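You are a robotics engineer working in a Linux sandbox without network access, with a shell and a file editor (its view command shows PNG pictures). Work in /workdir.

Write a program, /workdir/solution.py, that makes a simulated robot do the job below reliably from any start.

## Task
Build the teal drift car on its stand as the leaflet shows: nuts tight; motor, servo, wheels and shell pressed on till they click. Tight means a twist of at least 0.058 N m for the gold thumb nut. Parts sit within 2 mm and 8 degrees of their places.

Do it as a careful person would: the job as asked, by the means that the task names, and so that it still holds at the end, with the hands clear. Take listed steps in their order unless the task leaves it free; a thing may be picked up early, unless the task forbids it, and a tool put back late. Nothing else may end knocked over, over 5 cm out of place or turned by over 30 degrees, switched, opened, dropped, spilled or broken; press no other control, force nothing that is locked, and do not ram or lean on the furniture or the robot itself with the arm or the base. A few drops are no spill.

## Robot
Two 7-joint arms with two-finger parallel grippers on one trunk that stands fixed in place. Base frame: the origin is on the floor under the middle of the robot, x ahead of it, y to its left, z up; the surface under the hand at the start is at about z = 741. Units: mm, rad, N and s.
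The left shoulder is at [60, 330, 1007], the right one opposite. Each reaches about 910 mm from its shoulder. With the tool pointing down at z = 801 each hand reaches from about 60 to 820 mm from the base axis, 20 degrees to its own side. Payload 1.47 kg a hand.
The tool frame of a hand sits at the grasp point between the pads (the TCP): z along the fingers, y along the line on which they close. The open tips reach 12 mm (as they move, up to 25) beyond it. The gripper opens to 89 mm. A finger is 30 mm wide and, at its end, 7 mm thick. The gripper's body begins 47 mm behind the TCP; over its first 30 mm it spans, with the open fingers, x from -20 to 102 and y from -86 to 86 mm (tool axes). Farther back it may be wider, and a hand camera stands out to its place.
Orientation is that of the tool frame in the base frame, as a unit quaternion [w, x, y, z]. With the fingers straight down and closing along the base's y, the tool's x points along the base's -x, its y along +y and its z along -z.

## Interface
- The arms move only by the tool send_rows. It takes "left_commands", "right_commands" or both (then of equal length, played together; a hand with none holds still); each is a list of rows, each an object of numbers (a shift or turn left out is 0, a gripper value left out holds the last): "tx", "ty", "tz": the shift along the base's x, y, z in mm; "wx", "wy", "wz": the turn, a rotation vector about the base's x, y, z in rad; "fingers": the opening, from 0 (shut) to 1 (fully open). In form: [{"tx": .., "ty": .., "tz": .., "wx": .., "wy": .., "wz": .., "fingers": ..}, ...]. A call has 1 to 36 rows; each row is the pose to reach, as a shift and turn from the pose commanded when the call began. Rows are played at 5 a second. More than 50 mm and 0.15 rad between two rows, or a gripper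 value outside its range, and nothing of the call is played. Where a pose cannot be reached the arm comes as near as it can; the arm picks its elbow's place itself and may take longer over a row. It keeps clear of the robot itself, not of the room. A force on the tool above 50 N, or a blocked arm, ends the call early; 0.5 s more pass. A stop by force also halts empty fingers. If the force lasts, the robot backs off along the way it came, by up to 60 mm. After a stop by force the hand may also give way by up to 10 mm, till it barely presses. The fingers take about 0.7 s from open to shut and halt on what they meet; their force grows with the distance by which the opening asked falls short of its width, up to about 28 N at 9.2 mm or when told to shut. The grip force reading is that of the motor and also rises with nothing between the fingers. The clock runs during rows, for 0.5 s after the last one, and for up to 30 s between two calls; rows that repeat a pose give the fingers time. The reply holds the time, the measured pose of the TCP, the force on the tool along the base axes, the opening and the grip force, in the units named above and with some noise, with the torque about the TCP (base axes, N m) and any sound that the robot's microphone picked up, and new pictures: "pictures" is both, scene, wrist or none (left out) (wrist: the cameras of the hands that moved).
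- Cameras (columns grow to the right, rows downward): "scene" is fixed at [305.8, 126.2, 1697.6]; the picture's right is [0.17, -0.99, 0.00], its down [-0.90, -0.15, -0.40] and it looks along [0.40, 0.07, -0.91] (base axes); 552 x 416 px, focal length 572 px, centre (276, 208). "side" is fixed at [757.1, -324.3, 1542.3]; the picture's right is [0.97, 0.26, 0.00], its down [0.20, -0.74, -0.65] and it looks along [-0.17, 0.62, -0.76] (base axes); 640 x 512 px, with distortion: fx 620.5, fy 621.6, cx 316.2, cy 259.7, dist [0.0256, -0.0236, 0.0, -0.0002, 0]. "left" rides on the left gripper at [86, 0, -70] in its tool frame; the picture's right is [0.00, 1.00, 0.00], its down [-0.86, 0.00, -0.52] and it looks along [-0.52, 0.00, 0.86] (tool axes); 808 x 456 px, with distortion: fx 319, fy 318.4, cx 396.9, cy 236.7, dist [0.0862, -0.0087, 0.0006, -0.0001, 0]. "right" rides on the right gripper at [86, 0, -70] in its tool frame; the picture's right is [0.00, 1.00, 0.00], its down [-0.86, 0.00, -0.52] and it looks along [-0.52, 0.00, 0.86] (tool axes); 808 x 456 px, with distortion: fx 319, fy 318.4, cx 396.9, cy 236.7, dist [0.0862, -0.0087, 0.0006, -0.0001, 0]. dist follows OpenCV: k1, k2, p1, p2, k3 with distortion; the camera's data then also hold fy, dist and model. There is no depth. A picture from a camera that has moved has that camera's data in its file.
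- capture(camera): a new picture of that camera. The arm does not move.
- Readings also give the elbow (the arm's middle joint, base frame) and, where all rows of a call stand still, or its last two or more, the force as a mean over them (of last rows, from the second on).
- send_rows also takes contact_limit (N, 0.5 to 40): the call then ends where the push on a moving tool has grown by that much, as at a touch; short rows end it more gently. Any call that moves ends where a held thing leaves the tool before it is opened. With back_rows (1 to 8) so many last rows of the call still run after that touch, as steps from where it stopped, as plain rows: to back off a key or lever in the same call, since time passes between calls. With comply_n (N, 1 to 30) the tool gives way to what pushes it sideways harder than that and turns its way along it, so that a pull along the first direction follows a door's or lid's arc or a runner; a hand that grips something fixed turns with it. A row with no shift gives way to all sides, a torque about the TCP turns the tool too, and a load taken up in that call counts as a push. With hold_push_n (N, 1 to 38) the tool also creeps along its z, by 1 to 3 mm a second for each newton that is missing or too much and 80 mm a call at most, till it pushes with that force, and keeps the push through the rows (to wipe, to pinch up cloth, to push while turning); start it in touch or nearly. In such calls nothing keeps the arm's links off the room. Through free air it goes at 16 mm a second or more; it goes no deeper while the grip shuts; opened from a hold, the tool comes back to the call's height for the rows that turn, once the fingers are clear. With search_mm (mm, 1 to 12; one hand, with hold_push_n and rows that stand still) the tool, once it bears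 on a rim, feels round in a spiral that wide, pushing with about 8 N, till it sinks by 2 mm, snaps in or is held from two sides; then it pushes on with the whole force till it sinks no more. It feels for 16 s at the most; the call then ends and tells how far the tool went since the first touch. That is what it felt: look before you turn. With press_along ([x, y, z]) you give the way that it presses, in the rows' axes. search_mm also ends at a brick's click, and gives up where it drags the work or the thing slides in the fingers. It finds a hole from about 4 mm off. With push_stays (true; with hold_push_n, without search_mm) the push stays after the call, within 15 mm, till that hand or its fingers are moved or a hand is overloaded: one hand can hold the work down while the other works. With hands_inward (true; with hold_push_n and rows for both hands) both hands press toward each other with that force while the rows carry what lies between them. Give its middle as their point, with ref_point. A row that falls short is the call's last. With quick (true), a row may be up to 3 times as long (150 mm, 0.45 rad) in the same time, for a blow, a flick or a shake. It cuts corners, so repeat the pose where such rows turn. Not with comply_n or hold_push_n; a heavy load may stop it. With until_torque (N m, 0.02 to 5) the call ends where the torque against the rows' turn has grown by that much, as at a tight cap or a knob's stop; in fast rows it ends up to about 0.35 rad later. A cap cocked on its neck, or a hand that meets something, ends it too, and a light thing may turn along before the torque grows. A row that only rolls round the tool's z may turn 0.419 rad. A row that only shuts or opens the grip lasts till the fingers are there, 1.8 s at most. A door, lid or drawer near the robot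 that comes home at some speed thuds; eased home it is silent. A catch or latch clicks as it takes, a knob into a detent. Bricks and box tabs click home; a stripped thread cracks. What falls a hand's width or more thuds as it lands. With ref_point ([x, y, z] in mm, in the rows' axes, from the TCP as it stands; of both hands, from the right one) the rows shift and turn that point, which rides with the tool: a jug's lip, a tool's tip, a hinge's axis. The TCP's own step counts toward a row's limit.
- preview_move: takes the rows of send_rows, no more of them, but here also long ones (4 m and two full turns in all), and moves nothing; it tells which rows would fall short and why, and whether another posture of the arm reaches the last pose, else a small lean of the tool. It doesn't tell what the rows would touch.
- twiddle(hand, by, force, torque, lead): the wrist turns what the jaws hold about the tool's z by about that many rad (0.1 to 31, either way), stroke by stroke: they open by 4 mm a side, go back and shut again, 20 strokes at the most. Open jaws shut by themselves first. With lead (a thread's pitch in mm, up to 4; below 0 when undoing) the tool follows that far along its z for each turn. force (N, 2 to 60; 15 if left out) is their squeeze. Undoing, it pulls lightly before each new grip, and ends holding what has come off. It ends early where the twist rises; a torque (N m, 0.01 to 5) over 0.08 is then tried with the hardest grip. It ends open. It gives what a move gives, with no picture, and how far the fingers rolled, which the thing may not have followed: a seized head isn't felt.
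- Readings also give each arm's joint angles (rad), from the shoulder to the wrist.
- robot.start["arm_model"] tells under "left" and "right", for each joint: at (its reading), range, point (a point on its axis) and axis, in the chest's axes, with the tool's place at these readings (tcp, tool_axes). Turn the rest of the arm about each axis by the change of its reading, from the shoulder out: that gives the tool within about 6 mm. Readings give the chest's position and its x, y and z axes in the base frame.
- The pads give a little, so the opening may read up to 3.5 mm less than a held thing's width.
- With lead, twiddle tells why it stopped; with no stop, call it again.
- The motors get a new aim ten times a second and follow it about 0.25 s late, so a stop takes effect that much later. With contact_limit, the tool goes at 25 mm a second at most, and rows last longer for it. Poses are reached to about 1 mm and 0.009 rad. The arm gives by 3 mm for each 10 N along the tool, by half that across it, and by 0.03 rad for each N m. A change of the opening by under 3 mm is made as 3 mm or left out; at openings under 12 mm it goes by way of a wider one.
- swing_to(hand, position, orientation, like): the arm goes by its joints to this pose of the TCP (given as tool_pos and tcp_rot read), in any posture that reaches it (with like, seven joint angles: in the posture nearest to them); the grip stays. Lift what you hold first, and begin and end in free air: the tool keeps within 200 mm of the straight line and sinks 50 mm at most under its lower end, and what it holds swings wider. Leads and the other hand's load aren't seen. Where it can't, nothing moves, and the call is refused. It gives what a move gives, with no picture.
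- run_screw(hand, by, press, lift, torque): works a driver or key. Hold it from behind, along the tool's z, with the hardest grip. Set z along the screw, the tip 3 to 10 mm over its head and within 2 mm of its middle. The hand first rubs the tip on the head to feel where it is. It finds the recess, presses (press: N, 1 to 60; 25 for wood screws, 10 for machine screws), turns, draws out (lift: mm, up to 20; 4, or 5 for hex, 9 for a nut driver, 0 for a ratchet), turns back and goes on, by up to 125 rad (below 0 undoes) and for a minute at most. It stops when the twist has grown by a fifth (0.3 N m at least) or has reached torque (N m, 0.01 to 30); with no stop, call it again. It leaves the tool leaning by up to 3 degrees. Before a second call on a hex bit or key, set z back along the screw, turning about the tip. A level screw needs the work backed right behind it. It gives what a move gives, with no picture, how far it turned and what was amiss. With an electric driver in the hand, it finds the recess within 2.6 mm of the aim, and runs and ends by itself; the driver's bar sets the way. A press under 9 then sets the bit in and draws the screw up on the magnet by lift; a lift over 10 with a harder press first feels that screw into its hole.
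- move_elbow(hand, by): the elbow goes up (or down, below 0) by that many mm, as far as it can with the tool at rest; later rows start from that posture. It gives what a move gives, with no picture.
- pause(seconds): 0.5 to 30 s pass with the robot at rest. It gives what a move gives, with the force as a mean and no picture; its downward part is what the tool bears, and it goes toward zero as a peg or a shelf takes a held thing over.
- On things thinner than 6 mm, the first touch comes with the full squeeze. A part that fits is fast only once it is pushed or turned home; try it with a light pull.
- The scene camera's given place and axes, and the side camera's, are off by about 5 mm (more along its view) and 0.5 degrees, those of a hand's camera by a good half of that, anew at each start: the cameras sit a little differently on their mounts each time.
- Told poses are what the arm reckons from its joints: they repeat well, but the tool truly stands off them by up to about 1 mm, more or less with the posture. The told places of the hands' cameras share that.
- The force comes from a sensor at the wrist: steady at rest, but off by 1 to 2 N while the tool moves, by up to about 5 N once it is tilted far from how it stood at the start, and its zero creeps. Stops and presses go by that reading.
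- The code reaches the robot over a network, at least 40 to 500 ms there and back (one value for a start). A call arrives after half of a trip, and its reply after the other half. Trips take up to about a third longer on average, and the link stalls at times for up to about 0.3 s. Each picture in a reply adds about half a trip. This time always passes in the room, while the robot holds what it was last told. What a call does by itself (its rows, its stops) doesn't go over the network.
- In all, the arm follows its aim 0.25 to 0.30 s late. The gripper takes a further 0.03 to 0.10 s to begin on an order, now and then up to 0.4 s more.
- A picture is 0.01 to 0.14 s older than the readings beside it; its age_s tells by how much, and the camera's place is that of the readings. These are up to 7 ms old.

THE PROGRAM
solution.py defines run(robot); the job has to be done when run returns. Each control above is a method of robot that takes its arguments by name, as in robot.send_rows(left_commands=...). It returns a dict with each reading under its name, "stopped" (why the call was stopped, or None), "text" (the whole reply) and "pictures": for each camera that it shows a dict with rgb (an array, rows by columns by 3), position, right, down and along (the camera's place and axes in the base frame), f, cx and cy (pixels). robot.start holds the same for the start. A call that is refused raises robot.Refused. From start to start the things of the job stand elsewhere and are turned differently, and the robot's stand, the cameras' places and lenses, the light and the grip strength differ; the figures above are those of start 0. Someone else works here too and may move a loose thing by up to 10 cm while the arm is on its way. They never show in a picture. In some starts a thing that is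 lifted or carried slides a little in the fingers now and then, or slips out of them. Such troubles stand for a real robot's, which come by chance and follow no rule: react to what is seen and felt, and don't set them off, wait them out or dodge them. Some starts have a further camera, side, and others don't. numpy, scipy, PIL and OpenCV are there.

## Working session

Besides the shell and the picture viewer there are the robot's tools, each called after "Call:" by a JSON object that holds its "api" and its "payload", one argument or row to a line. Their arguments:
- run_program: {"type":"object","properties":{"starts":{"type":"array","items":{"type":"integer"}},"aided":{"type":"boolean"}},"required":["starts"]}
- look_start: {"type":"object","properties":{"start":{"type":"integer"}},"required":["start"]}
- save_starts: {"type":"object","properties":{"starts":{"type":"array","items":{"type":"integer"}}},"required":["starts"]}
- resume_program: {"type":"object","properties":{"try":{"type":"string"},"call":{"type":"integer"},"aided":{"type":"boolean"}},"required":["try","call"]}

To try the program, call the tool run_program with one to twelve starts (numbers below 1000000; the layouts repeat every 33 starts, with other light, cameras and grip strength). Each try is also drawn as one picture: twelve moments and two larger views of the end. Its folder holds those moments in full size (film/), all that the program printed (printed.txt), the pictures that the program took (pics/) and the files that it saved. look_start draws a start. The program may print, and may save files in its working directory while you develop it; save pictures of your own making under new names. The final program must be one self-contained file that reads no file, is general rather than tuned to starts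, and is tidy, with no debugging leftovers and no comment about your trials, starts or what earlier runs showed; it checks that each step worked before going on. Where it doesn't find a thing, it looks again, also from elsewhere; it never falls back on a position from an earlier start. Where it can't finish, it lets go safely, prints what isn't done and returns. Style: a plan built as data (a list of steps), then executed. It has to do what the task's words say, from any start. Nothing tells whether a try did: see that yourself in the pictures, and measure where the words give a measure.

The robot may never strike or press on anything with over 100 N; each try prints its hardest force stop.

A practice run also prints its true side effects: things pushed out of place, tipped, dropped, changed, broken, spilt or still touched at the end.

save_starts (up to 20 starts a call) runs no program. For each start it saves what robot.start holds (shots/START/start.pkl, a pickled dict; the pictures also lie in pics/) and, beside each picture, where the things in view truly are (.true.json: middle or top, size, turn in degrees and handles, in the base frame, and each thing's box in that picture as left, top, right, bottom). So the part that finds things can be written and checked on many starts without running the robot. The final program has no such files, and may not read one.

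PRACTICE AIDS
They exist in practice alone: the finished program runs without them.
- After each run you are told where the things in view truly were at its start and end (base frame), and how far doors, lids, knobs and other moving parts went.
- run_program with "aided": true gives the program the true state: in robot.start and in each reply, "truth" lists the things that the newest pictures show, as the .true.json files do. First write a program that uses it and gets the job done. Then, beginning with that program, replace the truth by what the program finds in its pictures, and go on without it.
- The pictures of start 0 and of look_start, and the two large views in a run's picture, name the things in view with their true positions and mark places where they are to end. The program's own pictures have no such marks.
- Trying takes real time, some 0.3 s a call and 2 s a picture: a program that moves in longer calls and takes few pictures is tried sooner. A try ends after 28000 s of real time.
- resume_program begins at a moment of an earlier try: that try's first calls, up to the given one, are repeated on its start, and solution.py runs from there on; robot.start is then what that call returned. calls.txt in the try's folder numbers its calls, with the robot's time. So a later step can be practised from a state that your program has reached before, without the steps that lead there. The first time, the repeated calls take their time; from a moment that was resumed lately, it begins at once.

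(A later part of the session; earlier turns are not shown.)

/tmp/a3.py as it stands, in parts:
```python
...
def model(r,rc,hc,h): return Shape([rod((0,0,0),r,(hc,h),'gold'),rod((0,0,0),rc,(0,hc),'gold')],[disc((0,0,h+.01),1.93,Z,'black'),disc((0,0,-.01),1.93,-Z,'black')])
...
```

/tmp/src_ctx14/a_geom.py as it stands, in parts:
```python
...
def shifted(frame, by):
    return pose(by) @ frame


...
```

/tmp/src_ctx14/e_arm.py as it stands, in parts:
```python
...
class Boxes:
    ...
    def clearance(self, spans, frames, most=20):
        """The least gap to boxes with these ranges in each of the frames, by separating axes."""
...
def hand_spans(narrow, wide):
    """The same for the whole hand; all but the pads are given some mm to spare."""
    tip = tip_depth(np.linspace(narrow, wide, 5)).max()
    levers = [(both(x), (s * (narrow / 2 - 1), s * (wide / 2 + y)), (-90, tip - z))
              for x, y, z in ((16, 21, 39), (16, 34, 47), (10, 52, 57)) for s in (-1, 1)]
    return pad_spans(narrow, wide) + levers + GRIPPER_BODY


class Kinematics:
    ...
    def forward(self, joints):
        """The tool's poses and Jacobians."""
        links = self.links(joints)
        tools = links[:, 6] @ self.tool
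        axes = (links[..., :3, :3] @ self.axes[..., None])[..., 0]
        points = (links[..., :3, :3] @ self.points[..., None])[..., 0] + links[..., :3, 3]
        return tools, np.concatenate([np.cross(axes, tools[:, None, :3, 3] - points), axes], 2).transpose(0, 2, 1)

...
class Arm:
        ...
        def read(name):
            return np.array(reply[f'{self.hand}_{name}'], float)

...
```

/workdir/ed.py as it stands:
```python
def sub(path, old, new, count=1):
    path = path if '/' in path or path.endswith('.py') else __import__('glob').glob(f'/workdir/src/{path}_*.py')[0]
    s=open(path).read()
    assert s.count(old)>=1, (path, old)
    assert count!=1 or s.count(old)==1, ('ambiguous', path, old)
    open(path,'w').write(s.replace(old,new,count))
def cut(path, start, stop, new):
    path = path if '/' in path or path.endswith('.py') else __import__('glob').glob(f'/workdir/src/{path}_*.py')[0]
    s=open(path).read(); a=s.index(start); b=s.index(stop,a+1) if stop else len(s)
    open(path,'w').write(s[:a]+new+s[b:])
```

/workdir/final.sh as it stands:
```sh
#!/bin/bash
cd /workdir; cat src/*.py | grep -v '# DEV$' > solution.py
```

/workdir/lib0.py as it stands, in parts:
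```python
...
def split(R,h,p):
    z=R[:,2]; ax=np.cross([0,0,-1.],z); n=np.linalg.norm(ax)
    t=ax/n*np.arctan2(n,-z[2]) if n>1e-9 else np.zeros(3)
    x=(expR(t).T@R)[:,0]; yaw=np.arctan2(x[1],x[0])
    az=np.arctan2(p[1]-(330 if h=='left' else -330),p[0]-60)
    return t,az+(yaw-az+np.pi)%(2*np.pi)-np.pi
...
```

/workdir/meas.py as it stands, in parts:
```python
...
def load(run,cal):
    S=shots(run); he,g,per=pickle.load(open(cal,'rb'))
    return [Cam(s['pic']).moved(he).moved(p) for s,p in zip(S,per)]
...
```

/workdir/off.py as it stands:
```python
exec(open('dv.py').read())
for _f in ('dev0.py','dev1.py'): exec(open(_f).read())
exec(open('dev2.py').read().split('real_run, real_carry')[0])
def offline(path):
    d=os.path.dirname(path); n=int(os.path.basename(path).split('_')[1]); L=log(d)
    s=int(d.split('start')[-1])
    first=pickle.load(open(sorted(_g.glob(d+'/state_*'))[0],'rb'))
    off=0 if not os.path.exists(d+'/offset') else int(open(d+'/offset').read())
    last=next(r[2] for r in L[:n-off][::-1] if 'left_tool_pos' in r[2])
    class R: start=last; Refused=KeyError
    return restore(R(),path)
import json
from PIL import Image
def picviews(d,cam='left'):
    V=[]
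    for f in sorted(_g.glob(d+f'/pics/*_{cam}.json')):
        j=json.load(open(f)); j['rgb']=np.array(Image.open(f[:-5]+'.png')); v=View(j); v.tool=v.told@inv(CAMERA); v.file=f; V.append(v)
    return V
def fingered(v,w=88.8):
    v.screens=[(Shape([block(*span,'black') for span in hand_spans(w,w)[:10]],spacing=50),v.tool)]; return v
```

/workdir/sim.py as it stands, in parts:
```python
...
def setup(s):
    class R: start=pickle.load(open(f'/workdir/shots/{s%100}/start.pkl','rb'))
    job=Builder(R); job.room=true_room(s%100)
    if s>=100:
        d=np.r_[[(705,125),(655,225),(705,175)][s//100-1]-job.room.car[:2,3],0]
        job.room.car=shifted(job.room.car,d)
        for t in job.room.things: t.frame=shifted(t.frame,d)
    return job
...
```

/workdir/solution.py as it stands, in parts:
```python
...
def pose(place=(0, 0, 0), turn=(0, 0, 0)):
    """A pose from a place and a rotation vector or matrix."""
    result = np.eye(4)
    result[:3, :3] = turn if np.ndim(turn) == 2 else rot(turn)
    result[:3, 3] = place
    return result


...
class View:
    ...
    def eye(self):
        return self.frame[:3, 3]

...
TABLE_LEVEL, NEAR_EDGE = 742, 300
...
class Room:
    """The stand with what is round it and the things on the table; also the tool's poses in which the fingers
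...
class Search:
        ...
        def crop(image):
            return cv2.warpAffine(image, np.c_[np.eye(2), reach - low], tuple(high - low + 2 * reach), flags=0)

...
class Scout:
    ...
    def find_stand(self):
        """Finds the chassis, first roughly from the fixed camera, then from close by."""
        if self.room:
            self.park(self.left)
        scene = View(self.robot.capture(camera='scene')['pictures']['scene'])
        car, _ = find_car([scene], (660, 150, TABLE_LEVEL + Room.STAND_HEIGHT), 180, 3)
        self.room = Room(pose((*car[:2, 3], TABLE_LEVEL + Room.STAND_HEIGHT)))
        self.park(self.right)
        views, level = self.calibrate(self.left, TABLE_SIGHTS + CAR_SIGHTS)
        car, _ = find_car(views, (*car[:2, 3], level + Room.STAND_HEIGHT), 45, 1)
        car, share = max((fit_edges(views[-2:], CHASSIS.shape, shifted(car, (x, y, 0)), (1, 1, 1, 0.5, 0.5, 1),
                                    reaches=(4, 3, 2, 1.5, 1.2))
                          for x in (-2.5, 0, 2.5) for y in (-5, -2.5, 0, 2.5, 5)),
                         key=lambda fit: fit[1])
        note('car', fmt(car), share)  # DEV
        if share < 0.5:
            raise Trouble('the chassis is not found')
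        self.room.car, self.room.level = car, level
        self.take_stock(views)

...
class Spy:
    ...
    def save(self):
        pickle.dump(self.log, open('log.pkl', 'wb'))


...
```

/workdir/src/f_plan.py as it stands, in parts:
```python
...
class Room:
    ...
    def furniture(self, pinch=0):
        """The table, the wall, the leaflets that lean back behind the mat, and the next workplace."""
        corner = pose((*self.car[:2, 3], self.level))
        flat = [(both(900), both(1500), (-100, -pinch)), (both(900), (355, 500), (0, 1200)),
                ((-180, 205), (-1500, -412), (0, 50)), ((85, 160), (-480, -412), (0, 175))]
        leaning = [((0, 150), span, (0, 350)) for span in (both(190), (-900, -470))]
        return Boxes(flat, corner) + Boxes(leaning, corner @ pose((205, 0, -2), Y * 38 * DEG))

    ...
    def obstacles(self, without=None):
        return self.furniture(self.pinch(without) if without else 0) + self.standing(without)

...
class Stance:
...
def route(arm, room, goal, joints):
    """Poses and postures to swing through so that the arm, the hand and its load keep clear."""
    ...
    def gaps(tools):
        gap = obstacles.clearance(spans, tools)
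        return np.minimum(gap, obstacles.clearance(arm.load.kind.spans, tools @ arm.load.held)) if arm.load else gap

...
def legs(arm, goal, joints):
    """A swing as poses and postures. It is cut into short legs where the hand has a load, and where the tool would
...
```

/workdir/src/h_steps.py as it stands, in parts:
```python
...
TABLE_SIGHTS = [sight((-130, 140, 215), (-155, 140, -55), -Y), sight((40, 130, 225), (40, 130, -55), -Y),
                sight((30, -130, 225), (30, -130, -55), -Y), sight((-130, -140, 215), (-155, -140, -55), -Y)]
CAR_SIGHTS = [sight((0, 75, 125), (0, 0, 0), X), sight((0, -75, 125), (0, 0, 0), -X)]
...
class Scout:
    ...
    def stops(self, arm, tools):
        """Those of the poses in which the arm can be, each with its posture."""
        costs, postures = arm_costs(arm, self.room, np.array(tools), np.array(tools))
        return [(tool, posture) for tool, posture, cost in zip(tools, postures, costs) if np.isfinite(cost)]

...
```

```bash
cd /workdir; cat > t_r4.py <<'E'
import sys
exec(open('sim.py').read().split("if __name__")[0])
Q=pickle.load(open('/tmp/startq.pkl','rb'))
for d in _g.glob('shots/*/start.pkl'):
    st=pickle.load(open(d,'rb')); s=int(d.split('/')[1]); Q[s]=np.array(st['left_joint angles'])
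jobs={}; out=[]; t0=time.time(); cache={}
for s,q in list(Q.items())[int(sys.argv[1])::2]:
    job=jobs.setdefault(s%33,None) or setup(s%33); jobs[s%33]=job; job.room.things=[]
    if not hasattr(job,'car0'): job.car0=job.room.car
    job.room.car=job.car0; F=job.room.furniture(); O=job.room.obstacles(); a=job.left
    g0=a.model.gaps(q[None],F).min()
    for dy in (-32,-20,-8,6):
        job.room.car=shifted(job.car0,(0,dy,0)); a.joints=q; a.tool=a.model.forward(q[None])[0][0]
        key=(*job.car0[:2,3].round(-1),dy); first=key not in cache
        st=cache[key]=cache.get(key) or job.stops(a,[shifted(t,job.room.car[:3,3]) for t in TABLE_SIGHTS+CAR_SIGHTS])
        if len(st)<6: print('only',len(st),s,dy)
        try:
            least=99; hand=99; n=0
            for goal in st if first else st[:1]:
              for stop in route(a,job.room,*goal):
                for fr,p in legs(a,*stop):
                    J=np.linspace(a.joints,p,10); T=a.model.forward(J)[0]; least=min(least,a.model.gaps(J,F).min()); hand=min(hand,O.clearance(hand_spans(88.8,88.8),T,99).min())
                    a.joints=p; a.tool=fr; n+=1
            out.append((least,g0,hand,n,s,dy))
        except NoWay: print('NOWAY',s,dy,q,round(g0,1))
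print(len(out),time.time()-t0)
f=lambda r:print(np.array(r))
print('least');[f(r) for r in sorted(out)[:4]]
print('hand');[f(r) for r in sorted(out,key=lambda r:r[2])[:10]]
E
python3 t_r4.py 0 > /tmp/a.txt & python3 t_r4.py 1 > /tmp/b.txt; wait; cat /tmp/a.txt /tmp/b.txt
```

```text
only 5 9 -32
NOWAY 9 -20 [ 0.36 -0.33 -0.02  1.98 -0.01  1.49 -2.79] 12.3
only 5 43 -32
only 5 11 -32
only 5 4 -32
only 5 6 -32
only 5 8 -32
only 5 13 -32
only 5 17 -32
only 5 23 -32
only 5 36 -32
only 5 44 -32
only 5 22 -32
only 5 30 -32
NOWAY 30 -32 [-1.17 -0.68  0.94  2.15  0.54  1.46  2.72] 75.9
only 5 133 -32
only 5 140 -32
only 5 147 -32
only 5 185 -32
NOWAY 185 -32 [-0.78 -0.73  0.64  2.16  0.41  1.6   2.88] 51.7
only 5 187 -32
NOWAY 187 -32 [-0.81 -0.7   0.62  2.04  0.39  1.69  2.88] 53.2
only 5 191 -32
only 5 193 -32
only 5 195 -32
NOWAY 195 -32 [-1.   -0.59  0.76  2.09  0.39  1.5   2.78] 64.8
only 5 197 -32
only 5 221 -32
NOWAY 221 -32 [-1.41 -0.49  1.04  1.85  0.42  1.56  2.71] 58.0
only 5 42 -32
only 5 199 -32
only 5 201 -32
NOWAY 201 -32 [-0.83 -0.67  0.63  2.24  0.38  1.48  2.79] 54.4
only 5 205 -32
NOWAY 205 -32 [-0.98 -0.57  0.8   2.15  0.4   1.43  2.81] 63.2
only 5 212 -32
only 5 250 -32
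only 5 316 -32
only 5 225 -32
only 5 227 -32
only 5 235 -32
NOWAY 235 -32 [-0.81 -0.78  0.62  2.19  0.42  1.62  2.82] 53.6
only 5 237 -32
only 5 259 -32
only 5 240 -32
only 5 242 -32
only 5 244 -32
only 5 246 -32
only 5 248 -32
only 5 251 -32
NOWAY 251 -32 [-0.91 -0.78  0.7   2.13  0.48  1.65  2.81] 58.9
only 5 253 -32
only 5 255 -32
NOWAY 255 -32 [-0.98 -0.56  0.81  2.17  0.41  1.4   2.82] 63.0
only 5 914 -32
only 5 908 -32
only 5 915 -32
only 5 913 -32
only 5 906 -32
only 5 29 -32
only 5 910 -32
only 5 917 -32
only 5 326 -32
only 5 902 -32
only 5 904 -32
only 5 28 -32
261 15.327992677688599
least
[  6.62   6.62  70.53   2.   253.   -32.  ]
[  6.62   6.62  99.     1.   253.   -20.  ]
[  6.62   6.62  99.     1.   253.    -8.  ]
[  6.62   6.62  99.     1.   253.     6.  ]
hand
[ 44.17  44.17   9.61   2.   909.   -32.  ]
[ 44.17  44.17   9.61   2.   909.   -20.  ]
[ 44.17  44.17   9.61   2.   909.    -8.  ]
[ 44.17  44.17   9.61   2.   909.     6.  ]
[ 72.92 101.74  17.69   7.     0.     6.  ]
[ 12.26  12.26  17.89   5.     9.   -32.  ]
[ 13.45  13.45  18.11   6.   916.   -32.  ]
[  9.5    9.5   18.11   6.    45.   -32.  ]
[ 57.91 101.74  18.11   7.     0.   -32.  ]
[ 21.65  21.65  18.11   6.    38.   -32.  ]
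only 5 10 -32
NOWAY 10 -20 [ 0.14 -0.51  0.05  2.19  0.02  1.46 -2.96] 15.4
only 5 1 -32
only 5 3 -32
only 5 7 -32
NOWAY 7 -32 [-1.09 -0.68  0.72  2.12  0.43  1.57  2.65] 70.6
only 5 24 -32
NOWAY 24 -32 [-1.07 -0.53  0.8   1.87  0.38  1.66  2.83] 69.3
only 5 14 -32
only 5 19 -32
only 5 37 -32
NOWAY 37 -32 [-1.17 -0.42  0.87  1.94  0.32  1.49  2.76] 45.1
only 5 57 -32
NOWAY 57 -32 [-0.71 -0.7   0.65  2.23  0.4   1.51  2.93] 48.3
only 5 27 -32
only 5 41 -32
only 5 48 -32
only 5 151 -32
only 5 186 -32
NOWAY 186 -32 [-0.99 -0.81  0.68  2.05  0.48  1.75  2.75] 63.9
only 5 192 -32
NOWAY 192 -32 [-1.03 -0.65  0.75  2.19  0.43  1.46  2.7 ] 66.6
only 5 194 -32
NOWAY 194 -32 [-1.13 -0.66  0.9   2.14  0.5   1.46  2.73] 73.3
only 5 40 -32
NOWAY 40 -32 [-0.82 -0.69  0.63  2.22  0.38  1.52  2.81] 54.1
only 5 204 -32
only 5 207 -32
only 5 217 -32
only 5 283 -32
only 5 224 -32
only 5 226 -32
only 5 228 -32
NOWAY 228 -20 [ 1.48  0.5  -1.79  1.85  0.5   1.43  2.72] 71.9
only 5 230 -32
only 5 232 -32
NOWAY 232 -32 [-0.88 -0.51  0.76  2.14  0.35  1.4   2.9 ] 57.2
only 5 234 -32
only 5 238 -32
NOWAY 238 -32 [-0.9  -0.72  0.69  2.    0.44  1.72  2.87] 58.5
only 5 239 -32
only 5 241 -32
only 5 245 -32
only 5 252 -32
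NOWAY 252 -32 [-1.17 -0.37  0.91  2.06  0.3   1.33  2.77] 34.5
only 5 254 -32
NOWAY 254 -32 [-0.87 -0.82  0.62  2.21  0.44  1.64  2.76] 56.5
only 5 260 -32
NOWAY 260 -20 [ 1.88  0.57 -2.17  2.02  0.46  1.48  2.72] 85.0
only 5 901 -32
only 5 26 -32
NOWAY 26 -32 [-1.12 -0.4   0.88  1.83  0.31  1.57  2.86] 72.3
only 5 905 -32
NOWAY 905 -32 [-1.42 -0.42  1.11  1.74  0.37  1.59  2.81] 73.8
only 5 21 -32
only 5 918 -32
only 5 900 -32
NOWAY 900 -32 [-1.07 -0.55  0.78  1.89  0.38  1.65  2.81] 68.9
only 5 293 -32
only 5 919 -32
only 5 911 -32
NOWAY 911 -32 [-0.92 -0.62  0.54  2.1   0.3   1.59  2.68] 46.3
only 5 20 -32
NOWAY 20 -32 [-1.   -0.64  0.62  2.1   0.35  1.58  2.67] 57.7
only 5 15 -32
only 5 32 -32
NOWAY 32 -32 [-1.41 -0.53  1.08  1.91  0.46  1.5   2.71] 73.2
only 5 912 -32
NOWAY 912 -32 [-1.85 -1.15  0.95  1.81  0.95  2.    2.34] 105.0
246 14.282915592193604
least
[  6.08   6.08  99.     1.   196.   -32.  ]
[  6.08   6.08  99.     1.   196.   -20.  ]
[  6.08   6.08  99.     1.   196.    -8.  ]
[  6.08   6.08  99.     1.   196.     6.  ]
hand
[ 26.54  26.54  -2.16   2.   907.   -32.  ]
[ 26.54  26.54  -2.16   2.   907.   -20.  ]
[ 26.54  26.54  -2.16   2.   907.    -8.  ]
[ 26.54  26.54  -2.16   2.   907.     6.  ]
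[ 32.44  32.44   3.77   6.     2.   -32.  ]
[ 32.44  32.44   3.77   6.     2.   -20.  ]
[32.44 32.44  3.77  6.    2.   -8.  ]
[32.44 32.44  3.77  6.    2.    6.  ]
[ 34.48  34.48   7.4    1.   252.   -20.  ]
[ 31.2   34.48   7.4    1.   252.    -8.  ]
```

```bash
cd /workdir; python3 - <<'E'
exec(open('ed.py').read())
sub('h', '''        """Finds the chassis, first roughly from the fixed camera, then from close by."""
''', '''        """Finds the chassis, first roughly from the fixed camera, then from close by. Till then it is taken to stand
        a little more to the right, and the wall with it."""
''')
sub('h', '''Room(pose((*car[:2, 3], TABLE_LEVEL + Room.STAND_HEIGHT)))''', '''Room(pose((*car[:2, 3], TABLE_LEVEL + Room.STAND_HEIGHT) - 5 * Y))''')
E
./final.sh; cp solution.py /tmp/final_053.py; grep -n 'DEV\|note(\|keep(\|checkpoint' solution.py; awk 'length>120' solution.py; wc solution.py; python3 -c "
import solution as s, numpy as np
print(s.pose((*np.eye(4)[:2,3], 797) - 5*s.Y))"; python3 -m pyflakes solution.py 2>&1 | head
```

```text
  2367  15262 123083 solution.py
[[  1.   0.   0.   0.]
 [  0.   1.   0.  -5.]
 [  0.   0.   1. 797.]
 [  0.   0.   0.   1.]]
python3.13: No module named pyflakes
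```

Call:
{"api": "run_program", "payload": {
  "starts": [264,265,266,267,268,269,270,359]
}}

```text
start 264: the program ran to its end; ended at 1385 s after 582 calls; force stops 0; side effects: none; picture: runs/053_start264/film.png
truly, at the start (base frame, mm): green speed controller middle [696.0, 243.0, 747.0], turned 74.0 degrees; yellow battery middle [754.0, 169.0, 747.0], turned -38.0 degrees; pink foam bumper middle [814.0, 257.0, 747.0], turned 127.0 degrees; red top deck middle [730.0, 80.0, 754.0], turned -54.0 degrees; orange kit motor middle [662.0, 352.0, 750.0], turned -43.0 degrees; blue steering servo middle [581.0, 421.0, 749.0], turned 67.0 degrees; gold thumb nut middle [692.0, 302.0, 748.0], turned 158.0 degrees; gold thumb nut middle [501.0, -35.0, 748.0], turned 90.0 degrees; white-spoked kit wheel middle [534.0, 281.0, 758.0], turned 11.0 degrees; white-spoked kit wheel middle [577.0, 289.0, 758.0], turned 11.0 degrees; white-spoked kit wheel middle [632.0, -10.0, 758.0], turned -179.0 degrees; white-spoked kit wheel middle [676.0, -10.0, 758.0], turned -179.0 degrees; teal body shell middle [566.0, 89.0, 764.0], turned -121.0 degrees; wheel rack middle [653.0, -10.0, 746.0], turned -89.0 degrees; kit chassis middle [656.0, 175.0, 810.0], turned -90.0 degrees; green start lamp middle [540.0, -290.0, 755.0], turned -81.0 degrees
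truly, at the end (base frame, mm): yellow battery middle [650.0, 175.0, 804.0], turned 90.0 degrees; pink foam bumper middle [588.0, 175.0, 804.0], turned 89.0 degrees; red top deck middle [660.0, 175.0, 812.0], turned 90.0 degrees; orange kit motor middle [718.0, 173.0, 807.0], turned -90.0 degrees; gold thumb nut middle [637.0, 175.0, 819.0], turned -128.0 degrees; gold thumb nut middle [683.0, 175.0, 819.0], turned -57.0 degrees; white-spoked kit wheel middle [701.0, 201.0, 806.0], turned 0.0 degrees; white-spoked kit wheel middle [610.0, 201.0, 806.0], turned -180.0 degrees; white-spoked kit wheel middle [610.0, 149.0, 806.0], turned -180.0 degrees; white-spoked kit wheel middle [701.0, 149.0, 806.0], turned -180.0 degrees; teal body shell middle [654.0, 175.0, 823.0], turned -90.0 degrees; wheel rack middle [556.0, 285.0, 746.0], turned -79.0 degrees; kit chassis middle [656.0, 175.0, 810.0], turned -90.0 degrees; green start lamp middle [540.0, -290.0, 755.0], turned -81.0 degrees; yellow start lamp middle [593.0, -325.0, 755.0], turned -95.0 degrees; start plate middle [665.0, -525.0, 759.0], turned -90.0 degrees
set the battery in: the part slipped out of the fingers

start 265: the program ran to its end; ended at 1037 s after 515 calls; force stops 0; side effects: none; picture: runs/053_start265/film.png
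truly, at the start (base frame, mm): green speed controller middle [426.0, 123.0, 745.0], turned -82.0 degrees; yellow battery middle [564.0, 231.0, 747.0], turned -132.0 degrees; pink foam bumper middle [585.0, 174.0, 747.0], turned 162.0 degrees; red top deck middle [768.0, 29.0, 754.0], turned -56.0 degrees; orange kit motor middle [662.0, 54.0, 750.0], turned 17.0 degrees; blue steering servo middle [679.0, 333.0, 749.0], turned -33.0 degrees; gold thumb nut middle [800.0, 168.0, 748.0], turned 114.0 degrees; gold thumb nut middle [619.0, 62.0, 748.0], turned -23.0 degrees; white-spoked kit wheel middle [660.0, 208.0, 758.0], turned -25.0 degrees; white-spoked kit wheel middle [700.0, 190.0, 758.0], turned -25.0 degrees; white-spoked kit wheel middle [612.0, 9.0, 758.0], turned 175.0 degrees; white-spoked kit wheel middle [656.0, 5.0, 758.0], turned 175.0 degrees; teal body shell middle [641.0, -109.0, 764.0], turned 50.0 degrees; green start lamp middle [540.0, -340.0, 755.0], turned -81.0 degrees; red start lamp middle [608.0, -310.0, 755.0], turned -84.0 degrees; yellow start lamp middle [593.0, -375.0, 755.0], turned -95.0 degrees
truly, at the end (base frame, mm): green speed controller middle [668.0, 125.0, 804.0], turned 90.0 degrees; yellow battery middle [650.0, 125.0, 804.0], turned 90.0 degrees; pink foam bumper middle [588.0, 126.0, 804.0], turned -91.0 degrees; red top deck middle [659.0, 125.0, 812.0], turned -90.0 degrees; orange kit motor middle [718.0, 122.0, 807.0], turned -90.0 degrees; blue steering servo middle [623.0, 125.0, 806.0], turned -90.0 degrees; gold thumb nut middle [683.0, 125.0, 819.0], turned 91.0 degrees; gold thumb nut middle [636.0, 125.0, 819.0], turned -100.0 degrees; white-spoked kit wheel middle [610.0, 152.0, 806.0], turned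 0.0 degrees; white-spoked kit wheel middle [701.0, 151.0, 806.0], turned 180.0 degrees; white-spoked kit wheel middle [700.0, 99.0, 806.0], turned 0.0 degrees; white-spoked kit wheel middle [609.0, 99.0, 806.0], turned 180.0 degrees; teal body shell middle [654.0, 125.0, 823.0], turned -90.0 degrees; blue gantry beam middle [552.0, -575.0, 755.0], turned -90.0 degrees; kit chassis middle [655.0, 125.0, 810.0], turned -90.0 degrees; wheel rack middle [680.0, 198.0, 746.0], turned -115.0 degrees

start 266: the program ran to its end; ended at 1036 s after 512 calls; force stops 0; side effects: none; picture: runs/053_start266/film.png
truly, at the start (base frame, mm): green speed controller middle [432.0, 151.0, 745.0], turned -16.0 degrees; yellow battery middle [513.0, 244.0, 747.0], turned -61.0 degrees; pink foam bumper middle [765.0, 465.0, 747.0], turned -36.0 degrees; red top deck middle [680.0, 72.0, 754.0], turned -120.0 degrees; orange kit motor middle [550.0, 140.0, 750.0], turned -116.0 degrees; blue steering servo middle [663.0, 284.0, 749.0], turned 61.0 degrees; gold thumb nut middle [759.0, 369.0, 748.0], turned 22.0 degrees; gold thumb nut middle [448.0, -11.0, 746.0], turned 179.0 degrees; white-spoked kit wheel middle [563.0, 345.0, 758.0], turned -12.0 degrees; white-spoked kit wheel middle [606.0, 335.0, 758.0], turned -12.0 degrees; white-spoked kit wheel middle [590.0, 13.0, 758.0], turned -176.0 degrees; white-spoked kit wheel middle [634.0, 16.0, 758.0], turned -176.0 degrees; teal body shell middle [779.0, 237.0, 764.0], turned 178.0 degrees; wheel rack middle [611.0, 14.0, 746.0], turned -86.0 degrees; green start lamp middle [540.0, -290.0, 755.0], turned -81.0 degrees; wheel rack middle [583.0, 340.0, 746.0], turned -102.0 degrees
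truly, at the end (base frame, mm): green speed controller middle [669.0, 175.0, 804.0], turned 90.0 degrees; yellow battery middle [650.0, 175.0, 804.0], turned 90.0 degrees; pink foam bumper middle [588.0, 175.0, 804.0], turned 90.0 degrees; red top deck middle [660.0, 175.0, 812.0], turned -90.0 degrees; orange kit motor middle [718.0, 173.0, 807.0], turned -90.0 degrees; blue steering servo middle [624.0, 175.0, 806.0], turned -90.0 degrees; gold thumb nut middle [637.0, 175.0, 819.0], turned -117.0 degrees; gold thumb nut middle [683.0, 175.0, 819.0], turned -149.0 degrees; white-spoked kit wheel middle [701.0, 201.0, 806.0], turned 179.0 degrees; white-spoked kit wheel middle [610.0, 201.0, 806.0], turned 0.0 degrees; white-spoked kit wheel middle [701.0, 149.0, 806.0], turned 0.0 degrees; white-spoked kit wheel middle [610.0, 149.0, 806.0], turned 0.0 degrees; teal body shell middle [654.0, 175.0, 823.0], turned -89.0 degrees; wheel rack middle [585.0, 340.0, 746.0], turned -102.0 degrees; blue gantry beam middle [552.0, -525.0, 755.0], turned -90.0 degrees; kit chassis middle [656.0, 175.0, 810.0], turned -90.0 degrees

start 267: the program ran to its end; ended at 1060 s after 504 calls; force stops 0; side effects: none; picture: runs/053_start267/film.png
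truly, at the start (base frame, mm): green speed controller middle [790.0, 350.0, 747.0], turned 44.0 degrees; yellow battery middle [730.0, 230.0, 747.0], turned 30.0 degrees; pink foam bumper middle [684.0, 363.0, 747.0], turned 2.0 degrees; red top deck middle [763.0, 13.0, 754.0], turned -80.0 degrees; orange kit motor middle [777.0, 306.0, 750.0], turned 10.0 degrees; blue steering servo middle [709.0, 299.0, 749.0], turned -173.0 degrees; gold thumb nut middle [761.0, 159.0, 748.0], turned 22.0 degrees; gold thumb nut middle [793.0, 112.0, 748.0], turned -16.0 degrees; white-spoked kit wheel middle [536.0, 274.0, 758.0], turned 14.0 degrees; white-spoked kit wheel middle [579.0, 285.0, 758.0], turned 14.0 degrees; white-spoked kit wheel middle [587.0, 73.0, 758.0], turned 147.0 degrees; white-spoked kit wheel middle [623.0, 49.0, 758.0], turned 147.0 degrees; teal body shell middle [601.0, -60.0, 764.0], turned 70.0 degrees; wheel rack middle [557.0, 279.0, 746.0], turned -76.0 degrees; kit chassis middle [655.0, 125.0, 810.0], turned -90.0 degrees; wheel rack middle [604.0, 61.0, 746.0], turned -123.0 degrees
truly, at the end (base frame, mm): green speed controller middle [669.0, 125.0, 804.0], turned -90.0 degrees; yellow battery middle [650.0, 126.0, 804.0], turned -91.0 degrees; pink foam bumper middle [588.0, 126.0, 804.0], turned 90.0 degrees; red top deck middle [660.0, 126.0, 812.0], turned -90.0 degrees; orange kit motor middle [718.0, 123.0, 807.0], turned -90.0 degrees; blue steering servo middle [624.0, 126.0, 806.0], turned -89.0 degrees; gold thumb nut middle [637.0, 126.0, 819.0], turned -139.0 degrees; gold thumb nut middle [683.0, 126.0, 819.0], turned -5.0 degrees; white-spoked kit wheel middle [610.0, 152.0, 806.0], turned 0.0 degrees; white-spoked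 kit wheel middle [701.0, 152.0, 806.0], turned 0.0 degrees; white-spoked kit wheel middle [610.0, 99.0, 806.0], turned 180.0 degrees; white-spoked kit wheel middle [701.0, 99.0, 806.0], turned 180.0 degrees; teal body shell middle [654.0, 126.0, 823.0], turned -90.0 degrees; wheel rack middle [557.0, 279.0, 746.0], turned -76.0 degrees; kit chassis middle [656.0, 126.0, 810.0], turned -90.0 degrees; wheel rack middle [605.0, 61.0, 746.0], turned -123.0 degrees

start 268: the program ran to its end; ended at 1241 s after 614 calls; force stops 0; side effects: none; picture: runs/053_start268/film.png
truly, at the start (base frame, mm): green speed controller middle [519.0, 103.0, 747.0], turned 11.0 degrees; yellow battery middle [754.0, 68.0, 747.0], turned 42.0 degrees; pink foam bumper middle [566.0, 147.0, 747.0], turned -59.0 degrees; red top deck middle [759.0, -2.0, 754.0], turned -82.0 degrees; orange kit motor middle [627.0, 55.0, 750.0], turned 140.0 degrees; blue steering servo middle [649.0, 169.0, 749.0], turned -167.0 degrees; gold thumb nut middle [653.0, 280.0, 748.0], turned -140.0 degrees; gold thumb nut middle [559.0, 90.0, 748.0], turned 69.0 degrees; white-spoked kit wheel middle [547.0, 233.0, 758.0], turned -5.0 degrees; white-spoked kit wheel middle [591.0, 229.0, 758.0], turned -5.0 degrees; white-spoked kit wheel middle [537.0, -39.0, 758.0], turned -161.0 degrees; white-spoked kit wheel middle [579.0, -24.0, 758.0], turned -161.0 degrees; teal body shell middle [707.0, -74.0, 764.0], turned 84.0 degrees; wheel rack middle [568.0, 231.0, 746.0], turned -95.0 degrees; kit chassis middle [655.0, 125.0, 810.0], turned -90.0 degrees; wheel rack middle [557.0, -32.0, 746.0], turned -71.0 degrees
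truly, at the end (base frame, mm): green speed controller middle [669.0, 125.0, 804.0], turned 91.0 degrees; yellow battery middle [650.0, 125.0, 804.0], turned 90.0 degrees; pink foam bumper middle [588.0, 125.0, 804.0], turned -89.0 degrees; red top deck middle [660.0, 125.0, 812.0], turned -90.0 degrees; orange kit motor middle [718.0, 124.0, 807.0], turned -89.0 degrees; gold thumb nut middle [637.0, 125.0, 819.0], turned -83.0 degrees; gold thumb nut middle [683.0, 125.0, 819.0], turned 4.0 degrees; white-spoked kit wheel middle [610.0, 99.0, 806.0], turned -179.0 degrees; white-spoked kit wheel middle [701.0, 99.0, 806.0], turned -179.0 degrees; white-spoked kit wheel middle [700.0, 152.0, 806.0], turned 0.0 degrees; white-spoked kit wheel middle [609.0, 151.0, 806.0], turned 0.0 degrees; teal body shell middle [654.0, 125.0, 823.0], turned -89.0 degrees; wheel rack middle [570.0, 231.0, 746.0], turned -95.0 degrees; kit chassis middle [656.0, 125.0, 810.0], turned -89.0 degrees; wheel rack middle [557.0, -32.0, 746.0], turned -71.0 degrees; red start lamp middle [608.0, -310.0, 755.0], turned -84.0 degrees
set the bumper on its pins: the fingers missed the bumper

start 269: the program ran to its end; ended at 1232 s after 568 calls; force stops 0; side effects: none; picture: runs/053_start269/film.png
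truly, at the start (base frame, mm): green speed controller middle [659.0, 481.0, 747.0], turned 27.0 degrees; yellow battery middle [629.0, 381.0, 747.0], turned -78.0 degrees; pink foam bumper middle [796.0, 214.0, 747.0], turned 110.0 degrees; red top deck middle [797.0, 61.0, 754.0], turned -90.0 degrees; orange kit motor middle [753.0, 228.0, 750.0], turned -123.0 degrees; blue steering servo middle [644.0, 332.0, 749.0], turned 12.0 degrees; gold thumb nut middle [702.0, 63.0, 748.0], turned 40.0 degrees; gold thumb nut middle [896.0, 296.0, 746.0], turned 136.0 degrees; white-spoked kit wheel middle [630.0, 269.0, 758.0], turned -34.0 degrees; white-spoked kit wheel middle [667.0, 244.0, 758.0], turned -34.0 degrees; white-spoked kit wheel middle [581.0, 92.0, 758.0], turned 176.0 degrees; white-spoked kit wheel middle [625.0, 89.0, 758.0], turned 176.0 degrees; teal body shell middle [799.0, -64.0, 764.0], turned -127.0 degrees; wheel rack middle [648.0, 257.0, 746.0], turned -124.0 degrees; kit chassis middle [706.0, 175.0, 810.0], turned -90.0 degrees; wheel rack middle [603.0, 90.0, 746.0], turned -94.0 degrees
truly, at the end (base frame, mm): green speed controller middle [718.0, 175.0, 804.0], turned 90.0 degrees; yellow battery middle [700.0, 174.0, 804.0], turned -91.0 degrees; pink foam bumper middle [638.0, 175.0, 804.0], turned 89.0 degrees; red top deck middle [709.0, 175.0, 812.0], turned -90.0 degrees; orange kit motor middle [768.0, 172.0, 807.0], turned -90.0 degrees; blue steering servo middle [673.0, 175.0, 806.0], turned -91.0 degrees; gold thumb nut middle [686.0, 175.0, 819.0], turned 71.0 degrees; gold thumb nut middle [733.0, 175.0, 819.0], turned 33.0 degrees; white-spoked kit wheel middle [660.0, 201.0, 806.0], turned 0.0 degrees; white-spoked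 kit wheel middle [751.0, 201.0, 806.0], turned 0.0 degrees; white-spoked kit wheel middle [659.0, 149.0, 806.0], turned 0.0 degrees; white-spoked kit wheel middle [750.0, 148.0, 806.0], turned 0.0 degrees; teal body shell middle [704.0, 175.0, 823.0], turned -90.0 degrees; wheel rack middle [648.0, 257.0, 746.0], turned -124.0 degrees; kit chassis middle [705.0, 175.0, 810.0], turned -90.0 degrees; wheel rack middle [604.0, 90.0, 746.0], turned -94.0 degrees

start 270: the program ran to its end; ended at 1114 s after 559 calls; force stops 0; side effects: none; picture: runs/053_start270/film.png
truly, at the start (base frame, mm): green speed controller middle [513.0, 239.0, 747.0], turned 13.0 degrees; yellow battery middle [672.0, 47.0, 747.0], turned 92.0 degrees; pink foam bumper middle [587.0, 309.0, 747.0], turned 99.0 degrees; red top deck middle [717.0, -14.0, 754.0], turned -90.0 degrees; orange kit motor middle [604.0, -78.0, 750.0], turned -156.0 degrees; blue steering servo middle [705.0, 211.0, 749.0], turned -123.0 degrees; gold thumb nut middle [805.0, 231.0, 748.0], turned -51.0 degrees; gold thumb nut middle [511.0, 59.0, 748.0], turned -12.0 degrees; white-spoked kit wheel middle [603.0, 240.0, 758.0], turned -26.0 degrees; white-spoked kit wheel middle [643.0, 221.0, 758.0], turned -26.0 degrees; white-spoked kit wheel middle [548.0, 16.0, 758.0], turned 176.0 degrees; white-spoked kit wheel middle [592.0, 14.0, 758.0], turned 176.0 degrees; teal body shell middle [785.0, -140.0, 764.0], turned -15.0 degrees; wheel rack middle [570.0, 15.0, 746.0], turned -94.0 degrees; kit chassis middle [656.0, 125.0, 810.0], turned -90.0 degrees; red start lamp middle [608.0, -310.0, 755.0], turned -84.0 degrees
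truly, at the end (base frame, mm): green speed controller middle [669.0, 126.0, 804.0], turned -90.0 degrees; yellow battery middle [650.0, 125.0, 804.0], turned -90.0 degrees; pink foam bumper middle [588.0, 125.0, 804.0], turned 90.0 degrees; red top deck middle [660.0, 125.0, 812.0], turned -90.0 degrees; orange kit motor middle [718.0, 123.0, 807.0], turned -90.0 degrees; blue steering servo middle [624.0, 125.0, 806.0], turned -90.0 degrees; gold thumb nut middle [683.0, 125.0, 819.0], turned -64.0 degrees; gold thumb nut middle [637.0, 125.0, 819.0], turned -144.0 degrees; white-spoked kit wheel middle [701.0, 152.0, 806.0], turned 180.0 degrees; white-spoked kit wheel middle [610.0, 99.0, 806.0], turned 1.0 degrees; white-spoked kit wheel middle [701.0, 99.0, 806.0], turned 0.0 degrees; teal body shell middle [654.0, 125.0, 823.0], turned -90.0 degrees; wheel rack middle [623.0, 230.0, 746.0], turned -116.0 degrees; blue gantry beam middle [552.0, -575.0, 755.0], turned -90.0 degrees; kit chassis middle [656.0, 125.0, 810.0], turned -90.0 degrees; green start lamp middle [540.0, -340.0, 755.0], turned -81.0 degrees

start 359: the program ran to its end; ended at 1174 s after 576 calls; force stops 0; side effects: none; picture: runs/053_start359/film.png
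truly, at the start (base frame, mm): green speed controller middle [543.0, 319.0, 747.0], turned -160.0 degrees; yellow battery middle [492.0, 260.0, 747.0], turned -16.0 degrees; pink foam bumper middle [764.0, 173.0, 747.0], turned 118.0 degrees; red top deck middle [743.0, 8.0, 754.0], turned -94.0 degrees; orange kit motor middle [750.0, 374.0, 750.0], turned -95.0 degrees; blue steering servo middle [816.0, 159.0, 749.0], turned -143.0 degrees; gold thumb nut middle [563.0, 152.0, 748.0], turned -36.0 degrees; gold thumb nut middle [733.0, -79.0, 748.0], turned 137.0 degrees; white-spoked kit wheel middle [606.0, 218.0, 758.0], turned 34.0 degrees; white-spoked kit wheel middle [643.0, 242.0, 758.0], turned 34.0 degrees; white-spoked kit wheel middle [627.0, 9.0, 758.0], turned -151.0 degrees; white-spoked kit wheel middle [665.0, 31.0, 758.0], turned -151.0 degrees; teal body shell middle [783.0, -163.0, 764.0], turned 72.0 degrees; green start lamp middle [540.0, -340.0, 755.0], turned -81.0 degrees; red start lamp middle [608.0, -310.0, 755.0], turned -84.0 degrees; kit chassis middle [655.0, 125.0, 810.0], turned -90.0 degrees
truly, at the end (base frame, mm): green speed controller middle [668.0, 125.0, 804.0], turned 90.0 degrees; yellow battery middle [650.0, 126.0, 804.0], turned 90.0 degrees; pink foam bumper middle [588.0, 126.0, 804.0], turned 89.0 degrees; red top deck middle [660.0, 126.0, 812.0], turned -89.0 degrees; orange kit motor middle [718.0, 123.0, 807.0], turned -90.0 degrees; blue steering servo middle [624.0, 126.0, 806.0], turned -90.0 degrees; gold thumb nut middle [637.0, 126.0, 819.0], turned -163.0 degrees; gold thumb nut middle [683.0, 126.0, 819.0], turned 149.0 degrees; white-spoked kit wheel middle [610.0, 152.0, 806.0], turned 0.0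 degrees; white-spoked kit wheel middle [701.0, 152.0, 806.0], turned 0.0 degrees; white-spoked kit wheel middle [610.0, 99.0, 806.0], turned 180.0 degrees; white-spoked kit wheel middle [701.0, 99.0, 806.0], turned 180.0 degrees; teal body shell middle [654.0, 126.0, 823.0], turned -90.0 degrees; wheel rack middle [624.0, 230.0, 746.0], turned -56.0 degrees; blue gantry beam middle [552.0, -575.0, 755.0], turned -90.0 degrees; kit chassis middle [656.0, 126.0, 810.0], turned -90.0 degrees
set the speed controller in: the speed controller is not where it was
```

```bash
cd /workdir; cat > t_chk.py <<'E'
import sys,glob,json,numpy as np
from PIL import Image, ImageDraw
import solution as S
def crops(s,run,car,picks):
    fs=sorted(glob.glob(f'runs/{run}_start{s}/pics/*_left.json'),key=lambda f:int(f.split('/')[-1].split('_')[0])); out=[]
    near=[]
    for f in fs:
        j=json.load(open(f)); p=np.array(j['position']); d=np.array([*car,805])-p
        if np.linalg.norm(d)<230 and d@np.array(j['along'])/np.linalg.norm(d)>.85: near.append((f,j,d))
    for k in picks:
        f,j,d=near[int(k*(len(near)-1)) if isinstance(k,float) else k]; z=d@j['along']; u=j['cx']+j['f']*(d@j['right'])/z; v=j['cy']+j['f']*(d@j['down'])/z
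        im=Image.open(f[:-5]+'.png').crop((u-190,v-150,u+190,v+150)); ImageDraw.Draw(im).text((3,3),f'{s} {f.split("/")[-1]}',fill='red'); out.append(im)
    return out
rows=[crops(int(a.split(',')[0]),sys.argv[1],[float(x) for x in a.split(',')[1:]],[.3,.45,-5,-1]) for a in sys.argv[2:]]
M=Image.new('RGB',(380*4,300*len(rows)))
for r,row in enumerate(rows):
    for c,im in enumerate(row): M.paste(im,(380*c,300*r))
M.save('v/chk053.png' if sys.argv[1]=='053' else f'v/chk{sys.argv[1]}.png')
E
python3 t_chk.py 053 264,655,175 268,655,125 270,655,125
```

```text
(no output)
```

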